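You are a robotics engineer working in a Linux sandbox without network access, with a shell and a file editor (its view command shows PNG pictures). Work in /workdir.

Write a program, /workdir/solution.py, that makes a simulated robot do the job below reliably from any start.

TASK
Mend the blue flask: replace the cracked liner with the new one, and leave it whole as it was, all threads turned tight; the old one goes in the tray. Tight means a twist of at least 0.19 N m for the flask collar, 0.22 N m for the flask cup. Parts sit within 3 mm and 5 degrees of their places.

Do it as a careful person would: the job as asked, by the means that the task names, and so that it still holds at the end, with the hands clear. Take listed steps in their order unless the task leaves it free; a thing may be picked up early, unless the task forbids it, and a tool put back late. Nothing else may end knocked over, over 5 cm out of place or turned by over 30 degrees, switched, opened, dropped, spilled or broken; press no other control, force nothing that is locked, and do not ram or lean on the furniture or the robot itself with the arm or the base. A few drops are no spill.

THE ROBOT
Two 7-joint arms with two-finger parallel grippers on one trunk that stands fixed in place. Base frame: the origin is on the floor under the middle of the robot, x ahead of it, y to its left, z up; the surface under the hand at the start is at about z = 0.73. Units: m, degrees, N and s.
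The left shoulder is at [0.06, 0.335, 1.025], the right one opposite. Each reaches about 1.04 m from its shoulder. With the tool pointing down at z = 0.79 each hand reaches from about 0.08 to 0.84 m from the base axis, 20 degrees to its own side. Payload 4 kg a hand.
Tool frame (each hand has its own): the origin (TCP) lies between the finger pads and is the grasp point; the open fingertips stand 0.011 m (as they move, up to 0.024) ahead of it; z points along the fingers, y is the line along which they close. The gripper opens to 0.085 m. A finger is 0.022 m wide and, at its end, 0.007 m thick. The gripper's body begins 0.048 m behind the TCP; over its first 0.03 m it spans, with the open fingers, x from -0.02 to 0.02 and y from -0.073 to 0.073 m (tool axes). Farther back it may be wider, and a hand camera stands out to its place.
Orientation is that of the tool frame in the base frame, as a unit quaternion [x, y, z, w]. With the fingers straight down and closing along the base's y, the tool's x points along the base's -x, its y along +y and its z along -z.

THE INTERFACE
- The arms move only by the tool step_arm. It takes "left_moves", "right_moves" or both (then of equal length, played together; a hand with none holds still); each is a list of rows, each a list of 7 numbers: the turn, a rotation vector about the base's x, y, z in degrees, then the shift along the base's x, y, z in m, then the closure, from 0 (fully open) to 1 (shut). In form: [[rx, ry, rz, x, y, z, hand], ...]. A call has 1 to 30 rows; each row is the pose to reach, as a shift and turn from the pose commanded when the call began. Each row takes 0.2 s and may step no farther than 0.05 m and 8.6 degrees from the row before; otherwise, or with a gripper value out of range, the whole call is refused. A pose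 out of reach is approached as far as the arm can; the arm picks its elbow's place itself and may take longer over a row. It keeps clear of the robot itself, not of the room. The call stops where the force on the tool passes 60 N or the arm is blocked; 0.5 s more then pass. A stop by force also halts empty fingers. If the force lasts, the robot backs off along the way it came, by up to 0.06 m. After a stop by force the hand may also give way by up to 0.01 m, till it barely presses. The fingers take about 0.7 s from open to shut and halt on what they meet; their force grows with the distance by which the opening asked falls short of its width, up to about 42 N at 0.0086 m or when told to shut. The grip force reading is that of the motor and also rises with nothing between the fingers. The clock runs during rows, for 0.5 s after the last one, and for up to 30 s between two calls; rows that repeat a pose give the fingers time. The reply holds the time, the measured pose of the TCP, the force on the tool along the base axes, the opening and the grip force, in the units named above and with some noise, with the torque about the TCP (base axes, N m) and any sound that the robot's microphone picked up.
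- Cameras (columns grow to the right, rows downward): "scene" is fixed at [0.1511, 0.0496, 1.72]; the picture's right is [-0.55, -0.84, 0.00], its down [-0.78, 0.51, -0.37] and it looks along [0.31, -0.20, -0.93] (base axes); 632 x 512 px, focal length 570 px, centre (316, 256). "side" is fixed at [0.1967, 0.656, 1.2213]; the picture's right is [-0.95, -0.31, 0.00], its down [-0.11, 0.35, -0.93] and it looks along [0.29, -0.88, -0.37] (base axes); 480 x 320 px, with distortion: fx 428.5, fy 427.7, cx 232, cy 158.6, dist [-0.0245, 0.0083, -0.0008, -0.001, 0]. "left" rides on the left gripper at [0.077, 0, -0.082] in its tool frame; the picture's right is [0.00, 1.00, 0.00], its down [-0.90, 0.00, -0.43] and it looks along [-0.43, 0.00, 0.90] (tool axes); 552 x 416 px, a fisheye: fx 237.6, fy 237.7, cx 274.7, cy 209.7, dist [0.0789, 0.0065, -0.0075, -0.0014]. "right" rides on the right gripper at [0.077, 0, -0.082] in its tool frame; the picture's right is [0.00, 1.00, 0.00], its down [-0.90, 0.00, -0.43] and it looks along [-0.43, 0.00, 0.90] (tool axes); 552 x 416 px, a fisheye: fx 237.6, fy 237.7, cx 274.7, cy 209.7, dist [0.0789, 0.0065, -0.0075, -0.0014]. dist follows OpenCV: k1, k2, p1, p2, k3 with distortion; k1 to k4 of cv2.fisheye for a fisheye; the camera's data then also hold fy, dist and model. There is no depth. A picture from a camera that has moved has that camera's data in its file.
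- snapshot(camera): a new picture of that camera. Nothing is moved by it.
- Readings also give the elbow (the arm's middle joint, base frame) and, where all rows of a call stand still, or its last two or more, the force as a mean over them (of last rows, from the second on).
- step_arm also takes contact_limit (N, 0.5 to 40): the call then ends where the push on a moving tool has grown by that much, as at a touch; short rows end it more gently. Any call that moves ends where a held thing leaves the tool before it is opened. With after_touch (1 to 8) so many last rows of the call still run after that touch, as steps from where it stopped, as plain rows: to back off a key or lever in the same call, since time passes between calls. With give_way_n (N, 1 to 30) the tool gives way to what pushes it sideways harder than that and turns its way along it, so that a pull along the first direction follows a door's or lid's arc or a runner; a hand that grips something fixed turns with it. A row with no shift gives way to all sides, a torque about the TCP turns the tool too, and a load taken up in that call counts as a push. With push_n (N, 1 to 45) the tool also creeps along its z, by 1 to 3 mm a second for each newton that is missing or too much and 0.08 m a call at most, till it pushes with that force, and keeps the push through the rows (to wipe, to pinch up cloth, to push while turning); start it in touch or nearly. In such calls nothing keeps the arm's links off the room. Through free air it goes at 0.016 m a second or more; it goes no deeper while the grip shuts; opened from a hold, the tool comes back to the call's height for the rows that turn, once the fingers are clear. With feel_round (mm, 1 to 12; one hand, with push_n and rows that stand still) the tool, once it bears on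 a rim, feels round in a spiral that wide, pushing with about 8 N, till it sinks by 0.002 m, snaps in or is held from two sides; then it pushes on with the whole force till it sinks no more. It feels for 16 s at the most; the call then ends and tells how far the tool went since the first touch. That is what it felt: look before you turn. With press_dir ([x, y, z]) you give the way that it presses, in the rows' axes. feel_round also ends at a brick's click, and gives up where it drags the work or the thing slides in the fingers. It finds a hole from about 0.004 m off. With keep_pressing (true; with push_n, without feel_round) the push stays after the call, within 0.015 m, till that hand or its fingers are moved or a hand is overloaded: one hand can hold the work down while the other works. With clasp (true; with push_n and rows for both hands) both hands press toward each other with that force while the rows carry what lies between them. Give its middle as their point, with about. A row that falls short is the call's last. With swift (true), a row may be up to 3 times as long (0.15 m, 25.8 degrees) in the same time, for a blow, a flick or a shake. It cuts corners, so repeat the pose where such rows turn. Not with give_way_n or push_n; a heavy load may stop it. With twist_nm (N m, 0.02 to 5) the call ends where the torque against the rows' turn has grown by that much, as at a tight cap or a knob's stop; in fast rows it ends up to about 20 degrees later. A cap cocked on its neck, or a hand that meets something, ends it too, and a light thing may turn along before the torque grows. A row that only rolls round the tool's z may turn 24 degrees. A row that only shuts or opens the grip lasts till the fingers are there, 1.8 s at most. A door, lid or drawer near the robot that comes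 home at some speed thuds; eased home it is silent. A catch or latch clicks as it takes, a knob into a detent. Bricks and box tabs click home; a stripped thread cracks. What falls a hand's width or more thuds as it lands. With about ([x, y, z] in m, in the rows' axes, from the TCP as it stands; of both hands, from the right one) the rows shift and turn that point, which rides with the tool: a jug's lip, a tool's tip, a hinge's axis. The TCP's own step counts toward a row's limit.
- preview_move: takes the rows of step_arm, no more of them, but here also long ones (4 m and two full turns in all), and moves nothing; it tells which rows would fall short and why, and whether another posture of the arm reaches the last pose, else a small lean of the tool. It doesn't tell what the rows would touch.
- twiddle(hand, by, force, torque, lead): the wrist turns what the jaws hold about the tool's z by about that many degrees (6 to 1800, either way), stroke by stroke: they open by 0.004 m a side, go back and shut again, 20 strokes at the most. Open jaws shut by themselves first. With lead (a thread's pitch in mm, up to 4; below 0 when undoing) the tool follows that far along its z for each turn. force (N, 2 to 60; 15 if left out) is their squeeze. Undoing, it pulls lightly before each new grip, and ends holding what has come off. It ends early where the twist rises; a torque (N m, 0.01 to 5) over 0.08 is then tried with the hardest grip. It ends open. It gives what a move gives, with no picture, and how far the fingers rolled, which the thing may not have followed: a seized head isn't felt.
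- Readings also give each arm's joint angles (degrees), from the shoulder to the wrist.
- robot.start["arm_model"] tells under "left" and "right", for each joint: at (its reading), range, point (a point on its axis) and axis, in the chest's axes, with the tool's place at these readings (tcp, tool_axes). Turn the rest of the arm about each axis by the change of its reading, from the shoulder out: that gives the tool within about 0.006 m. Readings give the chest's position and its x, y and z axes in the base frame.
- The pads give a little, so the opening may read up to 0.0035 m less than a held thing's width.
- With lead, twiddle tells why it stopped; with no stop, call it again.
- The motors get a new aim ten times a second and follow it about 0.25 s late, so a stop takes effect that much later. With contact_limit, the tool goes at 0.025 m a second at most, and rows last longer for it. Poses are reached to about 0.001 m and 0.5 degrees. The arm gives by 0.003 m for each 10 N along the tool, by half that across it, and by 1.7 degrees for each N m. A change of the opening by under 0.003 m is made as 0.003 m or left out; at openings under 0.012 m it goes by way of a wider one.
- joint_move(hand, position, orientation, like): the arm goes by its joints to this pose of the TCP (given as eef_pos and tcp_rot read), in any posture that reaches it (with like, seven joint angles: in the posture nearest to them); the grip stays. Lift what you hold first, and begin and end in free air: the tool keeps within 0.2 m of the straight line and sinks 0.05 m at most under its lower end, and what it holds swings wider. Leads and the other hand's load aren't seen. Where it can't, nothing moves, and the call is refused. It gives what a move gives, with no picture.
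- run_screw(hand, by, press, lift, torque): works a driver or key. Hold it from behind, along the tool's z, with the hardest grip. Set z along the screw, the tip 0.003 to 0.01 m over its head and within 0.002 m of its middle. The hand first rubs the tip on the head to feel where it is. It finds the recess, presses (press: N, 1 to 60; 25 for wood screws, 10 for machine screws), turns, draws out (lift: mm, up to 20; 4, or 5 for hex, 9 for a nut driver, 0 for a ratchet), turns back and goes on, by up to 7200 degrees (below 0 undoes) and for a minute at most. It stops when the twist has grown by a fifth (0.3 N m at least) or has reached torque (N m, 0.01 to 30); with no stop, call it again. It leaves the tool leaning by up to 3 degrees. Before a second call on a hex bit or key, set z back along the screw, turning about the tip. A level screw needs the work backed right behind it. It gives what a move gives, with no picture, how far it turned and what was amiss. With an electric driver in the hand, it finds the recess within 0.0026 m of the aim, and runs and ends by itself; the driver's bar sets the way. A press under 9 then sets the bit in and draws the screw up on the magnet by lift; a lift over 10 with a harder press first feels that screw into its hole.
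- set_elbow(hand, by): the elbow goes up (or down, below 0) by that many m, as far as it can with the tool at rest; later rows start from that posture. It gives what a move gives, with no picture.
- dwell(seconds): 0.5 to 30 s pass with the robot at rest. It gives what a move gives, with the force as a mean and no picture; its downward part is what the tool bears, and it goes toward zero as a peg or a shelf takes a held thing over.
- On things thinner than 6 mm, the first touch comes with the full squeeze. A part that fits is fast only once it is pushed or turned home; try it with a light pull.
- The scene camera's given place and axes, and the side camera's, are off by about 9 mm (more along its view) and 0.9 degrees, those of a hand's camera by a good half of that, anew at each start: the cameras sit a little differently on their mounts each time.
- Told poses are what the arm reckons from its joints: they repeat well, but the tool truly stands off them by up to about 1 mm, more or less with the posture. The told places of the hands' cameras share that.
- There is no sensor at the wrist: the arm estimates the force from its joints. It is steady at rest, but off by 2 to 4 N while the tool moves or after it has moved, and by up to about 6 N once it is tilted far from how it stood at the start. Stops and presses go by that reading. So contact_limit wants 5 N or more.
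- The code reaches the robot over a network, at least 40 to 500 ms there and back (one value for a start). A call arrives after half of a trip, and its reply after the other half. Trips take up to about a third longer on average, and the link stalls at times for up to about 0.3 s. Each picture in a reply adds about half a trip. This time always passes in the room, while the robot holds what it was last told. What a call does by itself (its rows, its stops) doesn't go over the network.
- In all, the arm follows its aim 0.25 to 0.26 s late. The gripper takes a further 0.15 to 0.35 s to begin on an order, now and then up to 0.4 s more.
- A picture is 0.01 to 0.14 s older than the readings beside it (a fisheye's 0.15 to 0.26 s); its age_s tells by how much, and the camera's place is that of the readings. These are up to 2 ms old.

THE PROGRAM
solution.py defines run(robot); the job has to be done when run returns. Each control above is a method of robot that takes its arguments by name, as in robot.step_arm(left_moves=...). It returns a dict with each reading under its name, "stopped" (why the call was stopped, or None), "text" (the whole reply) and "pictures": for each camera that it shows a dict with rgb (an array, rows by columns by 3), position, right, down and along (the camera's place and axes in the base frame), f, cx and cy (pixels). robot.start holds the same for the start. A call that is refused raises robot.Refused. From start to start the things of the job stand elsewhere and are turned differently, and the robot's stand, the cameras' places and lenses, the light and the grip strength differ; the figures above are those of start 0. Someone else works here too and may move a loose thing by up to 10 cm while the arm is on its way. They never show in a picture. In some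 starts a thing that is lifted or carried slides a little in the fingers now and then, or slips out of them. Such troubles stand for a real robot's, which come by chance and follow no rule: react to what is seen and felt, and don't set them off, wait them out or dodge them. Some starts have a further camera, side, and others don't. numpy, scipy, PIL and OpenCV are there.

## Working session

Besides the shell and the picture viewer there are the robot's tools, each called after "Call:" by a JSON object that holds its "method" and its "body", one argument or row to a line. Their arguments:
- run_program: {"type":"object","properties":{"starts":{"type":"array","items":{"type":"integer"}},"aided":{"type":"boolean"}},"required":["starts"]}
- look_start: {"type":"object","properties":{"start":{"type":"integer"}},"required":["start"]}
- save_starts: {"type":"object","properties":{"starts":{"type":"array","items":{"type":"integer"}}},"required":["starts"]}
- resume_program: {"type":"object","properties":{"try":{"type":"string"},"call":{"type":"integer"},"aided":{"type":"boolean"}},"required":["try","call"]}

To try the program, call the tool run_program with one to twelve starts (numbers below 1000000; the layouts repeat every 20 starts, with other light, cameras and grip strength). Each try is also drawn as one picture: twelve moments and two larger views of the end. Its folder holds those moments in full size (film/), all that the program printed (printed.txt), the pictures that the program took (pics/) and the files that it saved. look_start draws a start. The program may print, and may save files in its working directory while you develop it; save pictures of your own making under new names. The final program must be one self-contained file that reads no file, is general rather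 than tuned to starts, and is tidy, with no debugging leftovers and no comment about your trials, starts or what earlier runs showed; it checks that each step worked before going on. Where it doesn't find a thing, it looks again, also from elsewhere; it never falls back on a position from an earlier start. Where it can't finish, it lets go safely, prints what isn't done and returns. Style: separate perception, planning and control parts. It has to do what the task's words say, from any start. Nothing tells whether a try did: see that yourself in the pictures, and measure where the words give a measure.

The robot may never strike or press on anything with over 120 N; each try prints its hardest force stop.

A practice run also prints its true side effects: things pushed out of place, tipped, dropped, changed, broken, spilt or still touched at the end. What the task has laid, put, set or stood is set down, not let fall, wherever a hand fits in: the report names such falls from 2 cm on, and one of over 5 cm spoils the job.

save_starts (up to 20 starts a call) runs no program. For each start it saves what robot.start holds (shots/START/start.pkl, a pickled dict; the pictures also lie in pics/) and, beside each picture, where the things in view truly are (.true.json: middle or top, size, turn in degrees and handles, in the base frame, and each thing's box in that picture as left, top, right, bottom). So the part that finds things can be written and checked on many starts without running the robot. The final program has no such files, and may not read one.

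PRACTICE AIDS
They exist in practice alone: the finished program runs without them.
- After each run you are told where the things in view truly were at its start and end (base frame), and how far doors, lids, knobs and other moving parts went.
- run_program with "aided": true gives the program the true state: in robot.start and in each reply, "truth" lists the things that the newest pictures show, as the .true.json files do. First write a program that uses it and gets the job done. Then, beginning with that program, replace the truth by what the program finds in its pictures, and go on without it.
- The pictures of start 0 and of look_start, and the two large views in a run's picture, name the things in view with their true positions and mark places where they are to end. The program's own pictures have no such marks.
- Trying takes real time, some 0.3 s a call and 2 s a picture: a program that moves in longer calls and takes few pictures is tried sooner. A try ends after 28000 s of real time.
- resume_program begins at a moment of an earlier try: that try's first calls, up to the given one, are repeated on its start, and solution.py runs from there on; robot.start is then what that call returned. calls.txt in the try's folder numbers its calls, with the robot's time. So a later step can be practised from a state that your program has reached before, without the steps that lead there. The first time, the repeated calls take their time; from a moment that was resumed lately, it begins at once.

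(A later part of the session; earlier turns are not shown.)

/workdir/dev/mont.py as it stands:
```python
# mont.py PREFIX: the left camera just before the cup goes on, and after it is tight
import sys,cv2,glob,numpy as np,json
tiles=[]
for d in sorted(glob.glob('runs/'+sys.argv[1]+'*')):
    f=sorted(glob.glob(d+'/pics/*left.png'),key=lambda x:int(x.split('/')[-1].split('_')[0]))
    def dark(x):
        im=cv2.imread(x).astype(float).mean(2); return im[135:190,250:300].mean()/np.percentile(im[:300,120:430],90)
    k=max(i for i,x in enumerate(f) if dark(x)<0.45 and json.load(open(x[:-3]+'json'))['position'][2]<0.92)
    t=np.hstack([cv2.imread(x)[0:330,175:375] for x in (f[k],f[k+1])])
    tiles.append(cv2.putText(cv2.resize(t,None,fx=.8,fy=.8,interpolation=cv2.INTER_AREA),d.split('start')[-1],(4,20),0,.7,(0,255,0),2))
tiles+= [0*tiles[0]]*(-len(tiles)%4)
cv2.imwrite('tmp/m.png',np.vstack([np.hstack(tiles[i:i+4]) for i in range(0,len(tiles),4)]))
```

Call:
{"method": "run_program", "body": {
  "starts": [3000,3001,3002,3003,3004,3005,3006,3007,3008,3009,3010,3011]
}}

```text
start 3000: the program ran to its end; ended at 596 s after 312 calls; force stops 0; side effects: none; picture: runs/043_start3000/film.png
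truly, at the start (base frame, m): flask casing middle [0.593, -0.05, 0.805], turned -63.0 degrees; new liner middle [0.469, 0.129, 0.817], turned -103.0 degrees; flask cup middle [0.593, -0.05, 0.896], turned -63.0 degrees; tray top [0.515, -0.29, 0.734], turned -90.0 degrees; lemon box middle [0.565, 0.305, 0.739], turned -4.0 degrees; tray middle [0.515, -0.29, 0.745], turned -90.0 degrees
truly, at the end (base frame, m): flask casing middle [0.593, -0.048, 0.805], turned -65.0 degrees; new liner middle [0.593, -0.048, 0.825], turned -126.0 degrees; flask cup middle [0.593, -0.048, 0.896], turned 22.0 degrees; cracked liner middle [0.518, -0.293, 0.821], turned 5.0 degrees; tray top [0.515, -0.29, 0.734], turned -90.0 degrees; lemon box middle [0.565, 0.305, 0.739], turned -4.0 degrees; tray middle [0.515, -0.29, 0.745], turned -90.0 degrees; leaflet middle [0.787, -0.216, 0.863], turned -88.0 degrees; lime box middle [0.585, 0.385, 0.739], turned 3.0 degrees
truly, parts that move: teal mailer right inner wall turns from 90 (shut) to 0 (open) degrees: -0 at the start, -0 to -0 on the way, -0 at the end; teal mailer right wall top turns from 90 (shut) to 0 (open) degrees: -0 at the start, -0 to -0 on the way, -0 at the end; teal mailer right outer wall turns from 90 (shut) to 0 (open) degrees: -0 at the start, -0 to -0 on the way, -0 at the end; teal mailer right front ear turns from 90 (shut) to 0 (open) degrees: -0 at the start, -0 to -0 on the way, -0 at the end; teal mailer right back ear turns from 90 (shut) to 0 (open) degrees: 0 at the start, 0 to 0 on the way, 0 at the end; teal mailer right lid wing turns from 90 (shut) to 0 (open) degrees: 0 at the start, 0 to 0 on the way, 0 at the end
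Done: the flask is mended and the cracked liner is in the tray.

start 3001: the program ran to its end; ended at 736 s after 344 calls; force stops 0; side effects: none; picture: runs/043_start3001/film.png
truly, at the start (base frame, m): flask casing middle [0.311, 0.143, 0.805], turned -142.0 degrees; new liner middle [0.428, 0.115, 0.817], turned -56.0 degrees; flask cup middle [0.311, 0.143, 0.896], turned -142.0 degrees; tray top [0.464, -0.04, 0.734], turned 83.0 degrees; lemon box middle [0.465, 0.405, 0.739], turned -4.0 degrees; lime box middle [0.485, 0.485, 0.739], turned 3.0 degrees; teal mailer right lid wing middle [0.493, 0.577, 0.731], turned to 0.0 degrees (shut 90.0, open 0.0); tray middle [0.464, -0.04, 0.745], turned 83.0 degrees; teal mailer right back ear middle [0.417, 0.569, 0.731], turned to 0.0 degrees (shut 90.0, open 0.0); teal mailer right inner wall middle [0.345, 0.508, 0.731], turned to -0.0 degrees (shut 90.0, open 0.0); teal mailer right wall top middle [0.345, 0.535, 0.731], turned to -0.0 degrees (shut 90.0, open 0.0); teal mailer right outer wall middle [0.345, 0.562, 0.731], turned to -0.0 degrees (shut 90.0, open 0.0); leaflet middle [0.743, 0.67, 0.863], turned -90.0 degrees
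truly, at the end (base frame, m): flask casing middle [0.31, 0.144, 0.805], turned -144.0 degrees; new liner middle [0.31, 0.143, 0.825], turned -147.0 degrees; flask cup middle [0.31, 0.144, 0.896], turned -55.0 degrees; cracked liner middle [0.466, -0.041, 0.821], turned -79.0 degrees; tray top [0.464, -0.04, 0.734], turned 83.0 degrees; lemon box middle [0.465, 0.405, 0.739], turned -4.0 degrees; teal mailer right inner wall middle [0.345, 0.508, 0.731], turned to -0.0 degrees (shut 90.0, open 0.0); teal mailer right wall top middle [0.345, 0.535, 0.731], turned to -0.0 degrees (shut 90.0, open 0.0); lime box middle [0.485, 0.485, 0.739], turned 3.0 degrees; teal mailer right outer wall middle [0.345, 0.562, 0.731], turned to -0.0 degrees (shut 90.0, open 0.0); teal mailer right front ear middle [0.272, 0.569, 0.731], turned to -0.0 degrees (shut 90.0, open 0.0); teal mailer right back ear middle [0.417, 0.569, 0.731], turned to 0.0 degrees (shut 90.0, open 0.0); tray middle [0.464, -0.04, 0.745], turned 83.0 degrees
truly, parts that move: teal mailer right lid wing turns from 90 (shut) to 0 (open) degrees: 0 at the start, 0 to 0 on the way, 0 at the end; teal mailer right back ear turns from 90 (shut) to 0 (open) degrees: 0 at the start, 0 to 0 on the way, 0 at the end; teal mailer right inner wall turns from 90 (shut) to 0 (open) degrees: -0 at the start, -0 to -0 on the way, -0 at the end; teal mailer right wall top turns from 90 (shut) to 0 (open) degrees: -0 at the start, -0 to -0 on the way, -0 at the end; teal mailer right outer wall turns from 90 (shut) to 0 (open) degrees: -0 at the start, -0 to -0 on the way, -0 at the end; teal mailer right front ear turns from 90 (shut) to 0 (open) degrees: -0 at the start, -0 to -0 on the way, -0 at the end; teal mailer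 front wall turns from 90 (shut) to 0 (open) degrees: 0 at the start, 0 to 0 on the way, 0 at the end
Done: the flask is mended and the cracked liner is in the tray.

start 3002: the program ran to its end; ended at 673 s after 358 calls; force stops 0; side effects: none; picture: runs/043_start3002/film.png
truly, at the start (base frame, m): flask casing middle [0.514, 0.096, 0.805], turned -117.0 degrees; new liner middle [0.464, 0.196, 0.817], turned -163.0 degrees; flask cup middle [0.514, 0.096, 0.896], turned -117.0 degrees; tray top [0.415, -0.19, 0.734], turned -90.0 degrees; tray middle [0.415, -0.19, 0.745], turned -90.0 degrees; lemon box middle [0.465, 0.405, 0.739], turned -4.0 degrees
truly, at the end (base frame, m): flask casing middle [0.517, 0.096, 0.805], turned -117.0 degrees; new liner middle [0.517, 0.096, 0.825], turned 52.0 degrees; flask cup middle [0.517, 0.096, 0.896], turned -26.0 degrees; cracked liner middle [0.416, -0.192, 0.821], turned -45.0 degrees; tray top [0.415, -0.19, 0.734], turned -90.0 degrees; lemon box middle [0.465, 0.405, 0.739], turned -4.0 degrees; leaflet middle [0.75, 0.125, 0.863], turned -96.0 degrees; tray middle [0.415, -0.19, 0.745], turned -90.0 degrees; lime box middle [0.485, 0.485, 0.739], turned 3.0 degrees; teal mailer right inner wall middle [0.345, 0.508, 0.731], turned to -0.0 degrees (shut 90.0, open 0.0); teal mailer right wall top middle [0.345, 0.535, 0.731], turned to -0.0 degrees (shut 90.0, open 0.0); teal mailer right back ear middle [0.417, 0.569, 0.731], turned to 0.0 degrees (shut 90.0, open 0.0); teal mailer right lid wing middle [0.493, 0.577, 0.731], turned to 0.0 degrees (shut 90.0, open 0.0)
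truly, parts that move: teal mailer right inner wall turns from 90 (shut) to 0 (open) degrees: -0 at the start, -0 to -0 on the way, -0 at the end; teal mailer right wall top turns from 90 (shut) to 0 (open) degrees: -0 at the start, -0 to -0 on the way, -0 at the end; teal mailer right back ear turns from 90 (shut) to 0 (open) degrees: 0 at the start, 0 to 0 on the way, 0 at the end; teal mailer right lid wing turns from 90 (shut) to 0 (open) degrees: 0 at the start, 0 to 0 on the way, 0 at the end; teal mailer right outer wall turns from 90 (shut) to 0 (open) degrees: -0 at the start, -0 to -0 on the way, -0 at the end; teal mailer right front ear turns from 90 (shut) to 0 (open) degrees: -0 at the start, -0 to -0 on the way, -0 at the end
Done: the flask is mended and the cracked liner is in the tray.

start 3003: the program ran to its end; ended at 723 s after 326 calls; force stops 0; side effects: none; picture: runs/043_start3003/film.png
truly, at the start (base frame, m): flask casing middle [0.468, -0.076, 0.805], turned -37.0 degrees; new liner middle [0.589, -0.082, 0.817], turned -54.0 degrees; flask cup middle [0.468, -0.076, 0.896], turned -37.0 degrees; tray top [0.465, -0.29, 0.734], turned -90.0 degrees; leaflet middle [0.755, 0.014, 0.863], turned -88.0 degrees; tray middle [0.465, -0.29, 0.745], turned -90.0 degrees
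truly, at the end (base frame, m): flask casing middle [0.469, -0.074, 0.805], turned -35.0 degrees; new liner middle [0.469, -0.074, 0.825], turned -43.0 degrees; flask cup middle [0.469, -0.074, 0.896], turned 56.0 degrees; cracked liner middle [0.468, -0.292, 0.821], turned 34.0 degrees; tray top [0.465, -0.29, 0.734], turned -90.0 degrees; leaflet middle [0.755, 0.014, 0.863], turned -88.0 degrees; tray middle [0.465, -0.29, 0.745], turned -90.0 degrees; lemon box middle [0.515, 0.305, 0.739], turned -4.0 degrees; lime box middle [0.535, 0.385, 0.739], turned 3.0 degrees
truly, parts that move: teal mailer right inner wall turns from 90 (shut) to 0 (open) degrees: -0 at the start, -0 to -0 on the way, -0 at the end; teal mailer right wall top turns from 90 (shut) to 0 (open) degrees: -0 at the start, -0 to -0 on the way, -0 at the end; teal mailer right outer wall turns from 90 (shut) to 0 (open) degrees: -0 at the start, -0 to -0 on the way, -0 at the end; teal mailer right back ear turns from 90 (shut) to 0 (open) degrees: 0 at the start, 0 to 0 on the way, 0 at the end; teal mailer right front ear turns from 90 (shut) to 0 (open) degrees: -0 at the start, -0 to -0 on the way, -0 at the end; teal mailer right lid wing turns from 90 (shut) to 0 (open) degrees: 0 at the start, 0 to 0 on the way, 0 at the end
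Done: the flask is mended and the cracked liner is in the tray.

start 3004: the program ran to its end; ended at 750 s after 402 calls; force stops 0; side effects: none; picture: runs/043_start3004/film.png
truly, at the start (base frame, m): flask casing middle [0.604, 0.167, 0.805], turned -80.0 degrees; new liner middle [0.696, 0.273, 0.817], turned -92.0 degrees; flask cup middle [0.604, 0.167, 0.896], turned -80.0 degrees; tray top [0.477, -0.038, 0.734], turned -168.0 degrees; tray middle [0.477, -0.038, 0.745], turned -168.0 degrees
truly, at the end (base frame, m): flask casing middle [0.602, 0.164, 0.805], turned -89.0 degrees; new liner middle [0.602, 0.163, 0.825], turned 118.0 degrees; flask cup middle [0.602, 0.164, 0.896], turned -15.0 degrees; cracked liner middle [0.476, -0.039, 0.821], turned -4.0 degrees; tray top [0.477, -0.038, 0.734], turned -168.0 degrees; lemon box middle [0.565, 0.405, 0.739], turned -4.0 degrees; lime box middle [0.585, 0.485, 0.739], turned 3.0 degrees; teal mailer right inner wall middle [0.445, 0.508, 0.731], turned to -0.0 degrees (shut 90.0, open 0.0); teal mailer right wall top middle [0.445, 0.535, 0.731], turned to -0.0 degrees (shut 90.0, open 0.0); teal mailer right back ear middle [0.517, 0.569, 0.731], turned to 0.0 degrees (shut 90.0, open 0.0); teal mailer right lid wing middle [0.593, 0.577, 0.731], turned to 0.0 degrees (shut 90.0, open 0.0); teal mailer right outer wall middle [0.445, 0.562, 0.731], turned to -0.0 degrees (shut 90.0, open 0.0); tray middle [0.477, -0.038, 0.745], turned -168.0 degrees; teal mailer right front ear middle [0.373, 0.569, 0.731], turned to -0.0 degrees (shut 90.0, open 0.0)
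truly, parts that move: teal mailer right inner wall turns from 90 (shut) to 0 (open) degrees: -0 at the start, -0 to -0 on the way, -0 at the end; teal mailer right wall top turns from 90 (shut) to 0 (open) degrees: -0 at the start, -0 to -0 on the way, -0 at the end; teal mailer right lid wing turns from 90 (shut) to 0 (open) degrees: 0 at the start, 0 to 0 on the way, 0 at the end; teal mailer right back ear turns from 90 (shut) to 0 (open) degrees: 0 at the start, 0 to 0 on the way, 0 at the end; teal mailer right outer wall turns from 90 (shut) to 0 (open) degrees: -0 at the start, -0 to -0 on the way, -0 at the end; teal mailer tuck flap turns from 90 (shut) to 0 (open) degrees: -0 at the start, -0 to -0 on the way, -0 at the end; teal mailer lid turns from 90 (shut) to 0 (open) degrees: -0 at the start, -0 to -0 on the way, -0 at the end; teal mailer right front ear turns from 90 (shut) to 0 (open) degrees: -0 at the start, -0 to -0 on the way, -0 at the end
Done: the flask is mended and the cracked liner is in the tray.

start 3005: the program ran to its end; ended at 642 s after 363 calls; force stops 0; side effects: none; picture: runs/043_start3005/film.png
truly, at the start (base frame, m): flask casing middle [0.453, 0.132, 0.805], turned -162.0 degrees; new liner middle [0.33, 0.096, 0.817], turned -113.0 degrees; flask cup middle [0.453, 0.132, 0.896], turned -162.0 degrees; tray top [0.415, -0.19, 0.734], turned -90.0 degrees; lemon box middle [0.465, 0.405, 0.739], turned -4.0 degrees; lime box middle [0.485, 0.485, 0.739], turned 3.0 degrees; tray middle [0.415, -0.19, 0.745], turned -90.0 degrees; teal mailer right inner wall middle [0.345, 0.508, 0.731], turned to -0.0 degrees (shut 90.0, open 0.0); teal mailer right wall top middle [0.345, 0.535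, 0.731], turned to -0.0 degrees (shut 90.0, open 0.0)
truly, at the end (base frame, m): flask casing middle [0.454, 0.131, 0.805], turned -168.0 degrees; new liner middle [0.454, 0.132, 0.825], turned 111.0 degrees; flask cup middle [0.454, 0.131, 0.896], turned -80.0 degrees; cracked liner middle [0.416, -0.192, 0.821], turned -74.0 degrees; lemon box middle [0.465, 0.405, 0.739], turned -4.0 degrees; leaflet middle [0.672, 0.068, 0.863], turned -96.0 degrees; lime box middle [0.485, 0.485, 0.739], turned 3.0 degrees; tray middle [0.415, -0.19, 0.745], turned -90.0 degrees; teal mailer right inner wall middle [0.345, 0.508, 0.731], turned to -0.0 degrees (shut 90.0, open 0.0); teal mailer right wall top middle [0.345, 0.535, 0.731], turned to -0.0 degrees (shut 90.0, open 0.0); teal mailer right back ear middle [0.417, 0.569, 0.731], turned to 0.0 degrees (shut 90.0, open 0.0); teal mailer right outer wall middle [0.345, 0.562, 0.731], turned to -0.0 degrees (shut 90.0, open 0.0); teal mailer right lid wing middle [0.493, 0.577, 0.731], turned to 0.0 degrees (shut 90.0, open 0.0); teal mailer right front ear middle [0.273, 0.569, 0.731], turned to -0.0 degrees (shut 90.0, open 0.0)
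truly, parts that move: teal mailer right inner wall turns from 90 (shut) to 0 (open) degrees: -0 at the start, -0 to -0 on the way, -0 at the end; teal mailer right wall top turns from 90 (shut) to 0 (open) degrees: -0 at the start, -0 to -0 on the way, -0 at the end; teal mailer right back ear turns from 90 (shut) to 0 (open) degrees: 0 at the start, 0 to 0 on the way, 0 at the end; teal mailer right outer wall turns from 90 (shut) to 0 (open) degrees: -0 at the start, -0 to -0 on the way, -0 at the end; teal mailer right lid wing turns from 90 (shut) to 0 (open) degrees: 0 at the start, 0 to 0 on the way, 0 at the end; teal mailer right front ear turns from 90 (shut) to 0 (open) degrees: -0 at the start, -0 to -0 on the way, -0 at the end; teal mailer back wall turns from 90 (shut) to 0 (open) degrees: -0 at the start, -0 to -0 on the way, -0 at the end; teal mailer lid turns from 90 (shut) to 0 (open) degrees: -0 at the start, -0 to -0 on the way, -0 at the end
Done: the flask is mended and the cracked liner is in the tray.

start 3006: the program ran to its end; ended at 631 s after 343 calls; force stops 0; side effects: none; picture: runs/043_start3006/film.png
truly, at the start (base frame, m): flask casing middle [0.438, 0.033, 0.805], turned -127.0 degrees; new liner middle [0.569, 0.217, 0.817], turned -35.0 degrees; flask cup middle [0.438, 0.033, 0.896], turned -127.0 degrees; tray top [0.565, -0.24, 0.734], turned -90.0 degrees; tray middle [0.565, -0.24, 0.745], turned -90.0 degrees
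truly, at the end (base frame, m): flask casing middle [0.435, 0.033, 0.805], turned -136.0 degrees; new liner middle [0.436, 0.034, 0.825], turned -143.0 degrees; flask cup middle [0.435, 0.033, 0.896], turned -45.0 degrees; cracked liner middle [0.567, -0.241, 0.821], turned -73.0 degrees; lemon box middle [0.615, 0.355, 0.739], turned -4.0 degrees; tray middle [0.565, -0.24, 0.745], turned -90.0 degrees; teal mailer right inner wall middle [0.495, 0.458, 0.731], turned to -0.0 degrees (shut 90.0, open 0.0); teal mailer right wall top middle [0.495, 0.485, 0.731], turned to -0.0 degrees (shut 90.0, open 0.0); lime box middle [0.635, 0.435, 0.739], turned 3.0 degrees
truly, parts that move: teal mailer right inner wall turns from 90 (shut) to 0 (open) degrees: -0 at the start, -0 to -0 on the way, -0 at the end; teal mailer right wall top turns from 90 (shut) to 0 (open) degrees: -0 at the start, -0 to -0 on the way, -0 at the end; teal mailer right outer wall turns from 90 (shut) to 0 (open) degrees: -0 at the start, -0 to -0 on the way, -0 at the end; teal mailer right back ear turns from 90 (shut) to 0 (open) degrees: 0 at the start, 0 to 0 on the way, 0 at the end; teal mailer right front ear turns from 90 (shut) to 0 (open) degrees: -0 at the start, -0 to -0 on the way, -0 at the end; teal mailer right lid wing turns from 90 (shut) to 0 (open) degrees: 0 at the start, 0 to 0 on the way, 0 at the end; teal mailer back wall turns from 90 (shut) to 0 (open) degrees: -0 at the start, -0 to -0 on the way, -0 at the end
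Done: the flask is mended and the cracked liner is in the tray.

start 3007: the program ran to its end; ended at 671 s after 354 calls; force stops 0; side effects: none; picture: runs/043_start3007/film.png
truly, at the start (base frame, m): flask casing middle [0.494, 0.02, 0.805], turned -12.0 degrees; new liner middle [0.4, 0.175, 0.817], turned -158.0 degrees; flask cup middle [0.494, 0.02, 0.896], turned -12.0 degrees; tray top [0.415, -0.19, 0.734], turned -90.0 degrees; tray middle [0.415, -0.19, 0.745], turned -90.0 degrees; leaflet middle [0.716, 0.073, 0.863], turned -91.0 degrees
truly, at the end (base frame, m): flask casing middle [0.495, 0.021, 0.805], turned -19.0 degrees; new liner middle [0.495, 0.021, 0.825], turned 87.0 degrees; flask cup middle [0.495, 0.021, 0.896], turned 74.0 degrees; cracked liner middle [0.417, -0.192, 0.821], turned 62.0 degrees; tray top [0.415, -0.19, 0.734], turned -90.0 degrees; leaflet middle [0.716, 0.073, 0.863], turned -91.0 degrees; tray middle [0.415, -0.19, 0.745], turned -90.0 degrees; lemon box middle [0.465, 0.405, 0.739], turned -4.0 degrees; lime box middle [0.485, 0.485, 0.739], turned 3.0 degrees
truly, parts that move: teal mailer right inner wall turns from 90 (shut) to 0 (open) degrees: -0 at the start, -0 to -0 on the way, -0 at the end; teal mailer right wall top turns from 90 (shut) to 0 (open) degrees: -0 at the start, -0 to -0 on the way, -0 at the end; teal mailer right outer wall turns from 90 (shut) to 0 (open) degrees: -0 at the start, -0 to -0 on the way, -0 at the end; teal mailer right back ear turns from 90 (shut) to 0 (open) degrees: 0 at the start, 0 to 0 on the way, 0 at the end
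Done: the flask is mended and the cracked liner is in the tray.

start 3008: the program ran to its end; ended at 642 s after 330 calls; force stops 0; side effects: none; picture: runs/043_start3008/film.png
truly, at the start (base frame, m): flask casing middle [0.36, 0.012, 0.805], turned -123.0 degrees; new liner middle [0.416, 0.187, 0.817], turned 169.0 degrees; flask cup middle [0.36, 0.012, 0.896], turned -123.0 degrees; tray top [0.415, -0.19, 0.734], turned -90.0 degrees; tray middle [0.415, -0.19, 0.745], turned -90.0 degrees; lemon box middle [0.465, 0.405, 0.739], turned -4.0 degrees
truly, at the end (base frame, m): flask casing middle [0.358, 0.013, 0.805], turned -124.0 degrees; new liner middle [0.358, 0.013, 0.825], turned 92.0 degrees; flask cup middle [0.358, 0.013, 0.896], turned -34.0 degrees; cracked liner middle [0.418, -0.192, 0.821], turned -59.0 degrees; tray top [0.415, -0.19, 0.734], turned -90.0 degrees; tray middle [0.415, -0.19, 0.745], turned -90.0 degrees; lemon box middle [0.465, 0.405, 0.739], turned -4.0 degrees; lime box middle [0.485, 0.485, 0.739], turned 3.0 degrees
truly, parts that move: teal mailer right inner wall turns from 90 (shut) to 0 (open) degrees: -0 at the start, -0 to -0 on the way, -0 at the end; teal mailer right wall top turns from 90 (shut) to 0 (open) degrees: -0 at the start, -0 to -0 on the way, -0 at the end; teal mailer right back ear turns from 90 (shut) to 0 (open) degrees: 0 at the start, 0 to 0 on the way, 0 at the end; teal mailer right outer wall turns from 90 (shut) to 0 (open) degrees: -0 at the start, -0 to -0 on the way, -0 at the end; teal mailer right lid wing turns from 90 (shut) to 0 (open) degrees: 0 at the start, 0 to 0 on the way, 0 at the end; teal mailer right front ear turns from 90 (shut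) to 0 (open) degrees: -0 at the start, -0 to -0 on the way, -0 at the end
Done: the flask is mended and the cracked liner is in the tray.

start 3009: the program ran to its end; ended at 935 s after 419 calls; force stops 0; side effects: none; picture: runs/043_start3009/film.png
truly, at the start (base frame, m): flask casing middle [0.416, 0.104, 0.805], turned -72.0 degrees; new liner middle [0.551, 0.118, 0.817], turned -117.0 degrees; flask cup middle [0.416, 0.104, 0.896], turned -72.0 degrees; tray top [0.515, -0.19, 0.734], turned -90.0 degrees; tray middle [0.515, -0.19, 0.745], turned -90.0 degrees; lemon box middle [0.565, 0.405, 0.739], turned -4.0 degrees
truly, at the end (base frame, m): flask casing middle [0.412, 0.103, 0.805], turned -77.0 degrees; new liner middle [0.412, 0.104, 0.825], turned 163.0 degrees; flask cup middle [0.412, 0.103, 0.896], turned 13.0 degrees; cracked liner middle [0.517, -0.188, 0.821], turned -8.0 degrees; tray top [0.515, -0.19, 0.734], turned -90.0 degrees; lemon box middle [0.565, 0.405, 0.739], turned -4.0 degrees; tray middle [0.515, -0.19, 0.745], turned -90.0 degrees; teal mailer right inner wall middle [0.445, 0.508, 0.731], turned to -0.0 degrees (shut 90.0, open 0.0); teal mailer right wall top middle [0.445, 0.535, 0.731], turned to -0.0 degrees (shut 90.0, open 0.0); lime box middle [0.585, 0.485, 0.739], turned 3.0 degrees; teal mailer right outer wall middle [0.445, 0.562, 0.731], turned to -0.0 degrees (shut 90.0, open 0.0); teal mailer right front ear middle [0.373, 0.569, 0.731], turned to -0.0 degrees (shut 90.0, open 0.0)
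truly, parts that move: teal mailer right inner wall turns from 90 (shut) to 0 (open) degrees: -0 at the start, -0 to -0 on the way, -0 at the end; teal mailer right wall top turns from 90 (shut) to 0 (open) degrees: -0 at the start, -0 to -0 on the way, -0 at the end; teal mailer right outer wall turns from 90 (shut) to 0 (open) degrees: -0 at the start, -0 to -0 on the way, -0 at the end; teal mailer right front ear turns from 90 (shut) to 0 (open) degrees: -0 at the start, -0 to -0 on the way, -0 at the end; teal mailer right lid wing turns from 90 (shut) to 0 (open) degrees: 0 at the start, 0 to 0 on the way, 0 at the end; teal mailer right back ear turns from 90 (shut) to 0 (open) degrees: 0 at the start, 0 to 0 on the way, 0 at the end
Trouble: the cracked liner has slipped out of the right hand.
Trouble: the cracked liner has slipped out of the right hand.
Done: the flask is mended and the cracked liner is in the tray.

start 3010: the program ran to its end; ended at 658 s after 362 calls; force stops 0; side effects: none; picture: runs/043_start3010/film.png
truly, at the start (base frame, m): flask casing middle [0.385, 0.064, 0.805], turned -71.0 degrees; new liner middle [0.482, 0.164, 0.817], turned -47.0 degrees; flask cup middle [0.385, 0.064, 0.896], turned -71.0 degrees; tray top [0.468, -0.137, 0.734], turned -27.0 degrees; tray middle [0.468, -0.137, 0.745], turned -27.0 degrees; lemon box middle [0.465, 0.305, 0.739], turned -4.0 degrees; leaflet middle [0.751, -0.19, 0.863], turned -91.0 degrees; lime box middle [0.485, 0.385, 0.739], turned 3.0 degrees
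truly, at the end (base frame, m): flask casing middle [0.385, 0.065, 0.805], turned -68.0 degrees; new liner middle [0.384, 0.065, 0.825], turned 177.0 degrees; flask cup middle [0.385, 0.065, 0.896], turned 20.0 degrees; cracked liner middle [0.468, -0.137, 0.821], turned -5.0 degrees; lemon box middle [0.465, 0.305, 0.739], turned -4.0 degrees; lime box middle [0.485, 0.385, 0.739], turned 3.0 degrees; teal mailer right inner wall middle [0.345, 0.408, 0.731], turned to -0.0 degrees (shut 90.0, open 0.0); teal mailer right wall top middle [0.345, 0.435, 0.731], turned to -0.0 degrees (shut 90.0, open 0.0); teal mailer right outer wall middle [0.345, 0.462, 0.731], turned to -0.0 degrees (shut 90.0, open 0.0); tray middle [0.468, -0.137, 0.745], turned -27.0 degrees; teal mailer right back ear middle [0.417, 0.469, 0.731], turned to 0.0 degrees (shut 90.0, open 0.0); teal mailer right lid wing middle [0.493, 0.477, 0.731], turned to 0.0 degrees (shut 90.0, open 0.0); teal mailer right front ear middle [0.273, 0.469, 0.731], turned to -0.0 degrees (shut 90.0, open 0.0)
truly, parts that move: teal mailer right inner wall turns from 90 (shut) to 0 (open) degrees: -0 at the start, -0 to -0 on the way, -0 at the end; teal mailer right wall top turns from 90 (shut) to 0 (open) degrees: -0 at the start, -0 to -0 on the way, -0 at the end; teal mailer right back ear turns from 90 (shut) to 0 (open) degrees: 0 at the start, 0 to 0 on the way, 0 at the end; teal mailer right outer wall turns from 90 (shut) to 0 (open) degrees: -0 at the start, -0 to -0 on the way, -0 at the end; teal mailer right lid wing turns from 90 (shut) to 0 (open) degrees: 0 at the start, 0 to 0 on the way, 0 at the end; teal mailer right front ear turns from 90 (shut) to 0 (open) degrees: -0 at the start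, -0 to -0 on the way, -0 at the end; teal mailer lid turns from 90 (shut) to 0 (open) degrees: -0 at the start, -0 to -0 on the way, -0 at the end; teal mailer back wall turns from 90 (shut) to 0 (open) degrees: -0 at the start, -0 to -0 on the way, -0 at the end
Done: the flask is mended and the cracked liner is in the tray.

start 3011: the program ran to its end; ended at 622 s after 359 calls; force stops 0; side effects: none; picture: runs/043_start3011/film.png
truly, at the start (base frame, m): flask casing middle [0.618, 0.045, 0.805], turned -73.0 degrees; new liner middle [0.496, 0.075, 0.817], turned 47.0 degrees; flask cup middle [0.618, 0.045, 0.896], turned -73.0 degrees; tray top [0.515, -0.19, 0.734], turned -90.0 degrees; tray middle [0.515, -0.19, 0.745], turned -90.0 degrees; lemon box middle [0.565, 0.405, 0.739], turned -4.0 degrees; lime box middle [0.585, 0.485, 0.739], turned 3.0 degrees; teal mailer right inner wall middle [0.445, 0.508, 0.731], turned to -0.0 degrees (shut 90.0, open 0.0)
truly, at the end (base frame, m): flask casing middle [0.619, 0.044, 0.805], turned -76.0 degrees; new liner middle [0.618, 0.044, 0.825], turned -71.0 degrees; flask cup middle [0.619, 0.044, 0.896], turned 13.0 degrees; cracked liner middle [0.518, -0.19, 0.821], turned 11.0 degrees; tray top [0.515, -0.19, 0.734], turned -90.0 degrees; leaflet middle [0.847, 0.014, 0.863], turned -95.0 degrees; lemon box middle [0.565, 0.405, 0.739], turned -4.0 degrees; tray middle [0.515, -0.19, 0.745], turned -90.0 degrees; lime box middle [0.585, 0.485, 0.739], turned 3.0 degrees
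truly, parts that move: teal mailer right inner wall turns from 90 (shut) to 0 (open) degrees: -0 at the start, -0 to -0 on the way, -0 at the end; teal mailer right wall top turns from 90 (shut) to 0 (open) degrees: -0 at the start, -0 to -0 on the way, -0 at the end; teal mailer right lid wing turns from 90 (shut) to 0 (open) degrees: 0 at the start, 0 to 0 on the way, 0 at the end; teal mailer right back ear turns from 90 (shut) to 0 (open) degrees: 0 at the start, 0 to 0 on the way, 0 at the end; teal mailer right outer wall turns from 90 (shut) to 0 (open) degrees: -0 at the start, -0 to -0 on the way, -0 at the end
Done: the flask is mended and the cracked liner is in the tray.
```

```bash
cd /workdir && cmp solution.py tmp/final_v4.py && echo same && python dev/mont.py 043 && python - <<'E'
import cv2
im=cv2.imread('/workdir/runs/043_start3009/film.png'); cv2.imwrite('/workdir/tmp/f.png',im[:600])
E
```

```text
same
```

View /workdir/tmp/m.png

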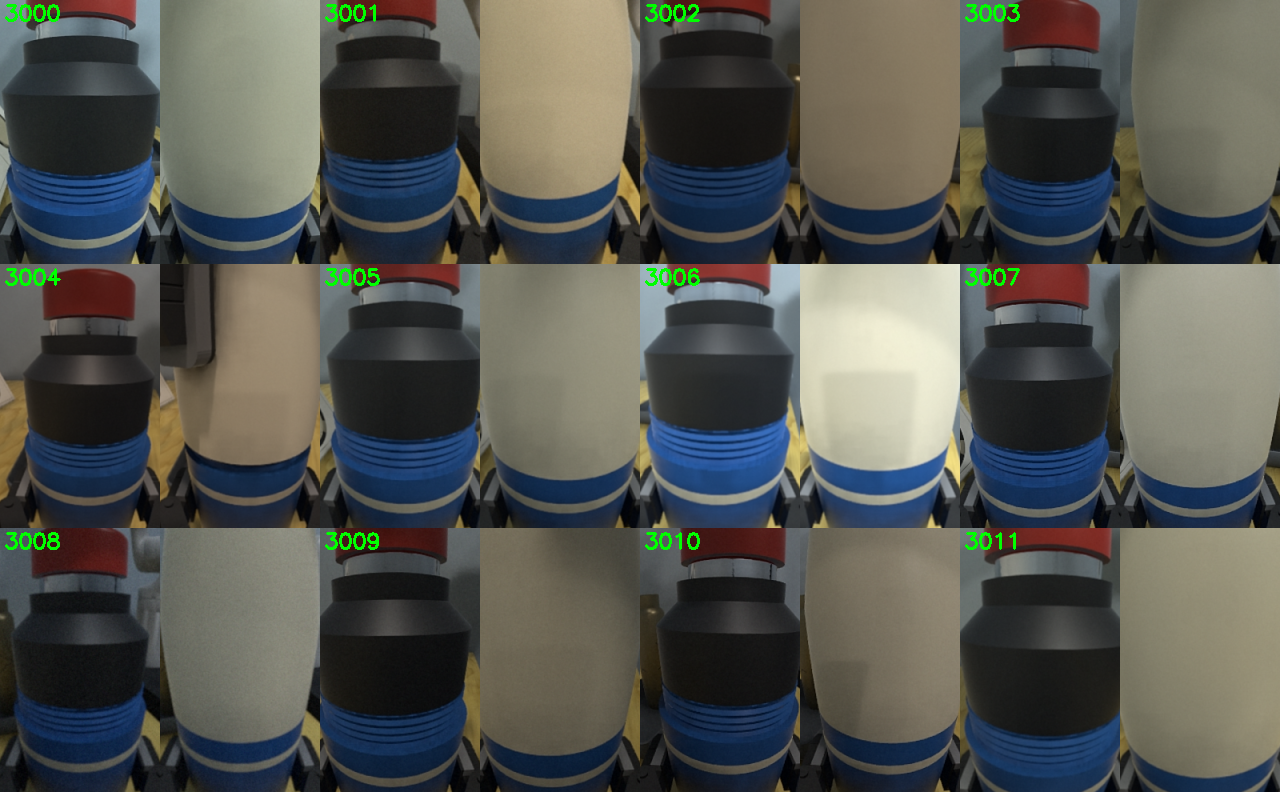

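View /workdir/tmp/f.png

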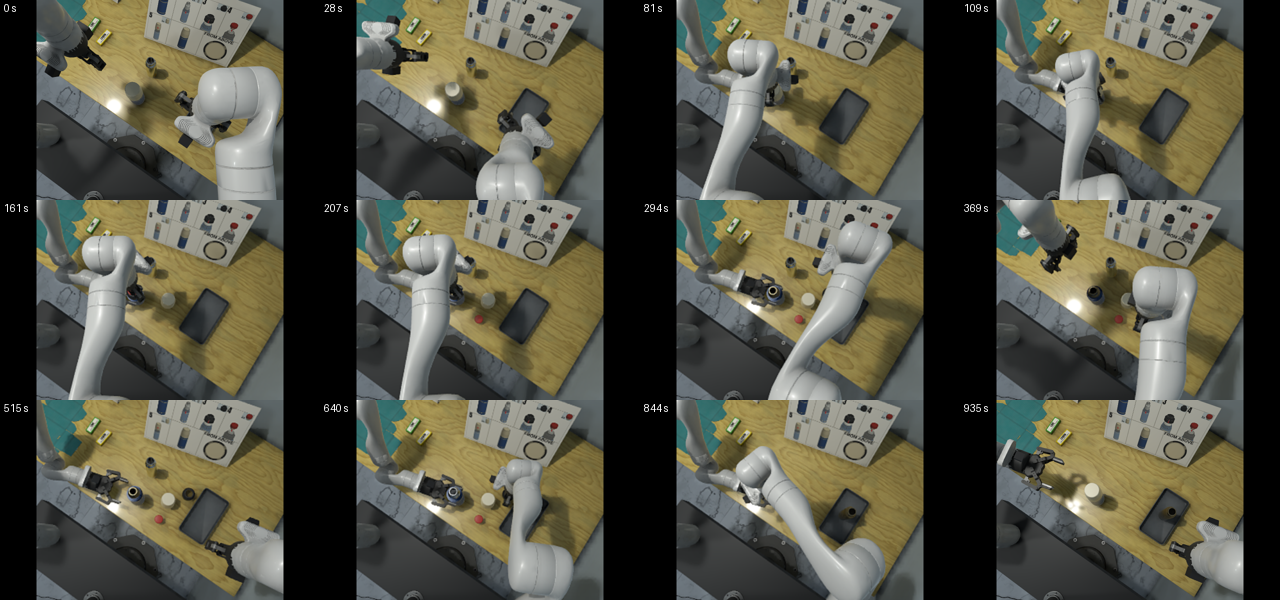

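```bash
cd /workdir && cmp solution.py tmp/final_v4.py && echo same && wc -l solution.py && grep -nE "open\(|pickle|truth|np\.load|imwrite|imread" solution.py | head
```

```text
same
1825 solution.py
```

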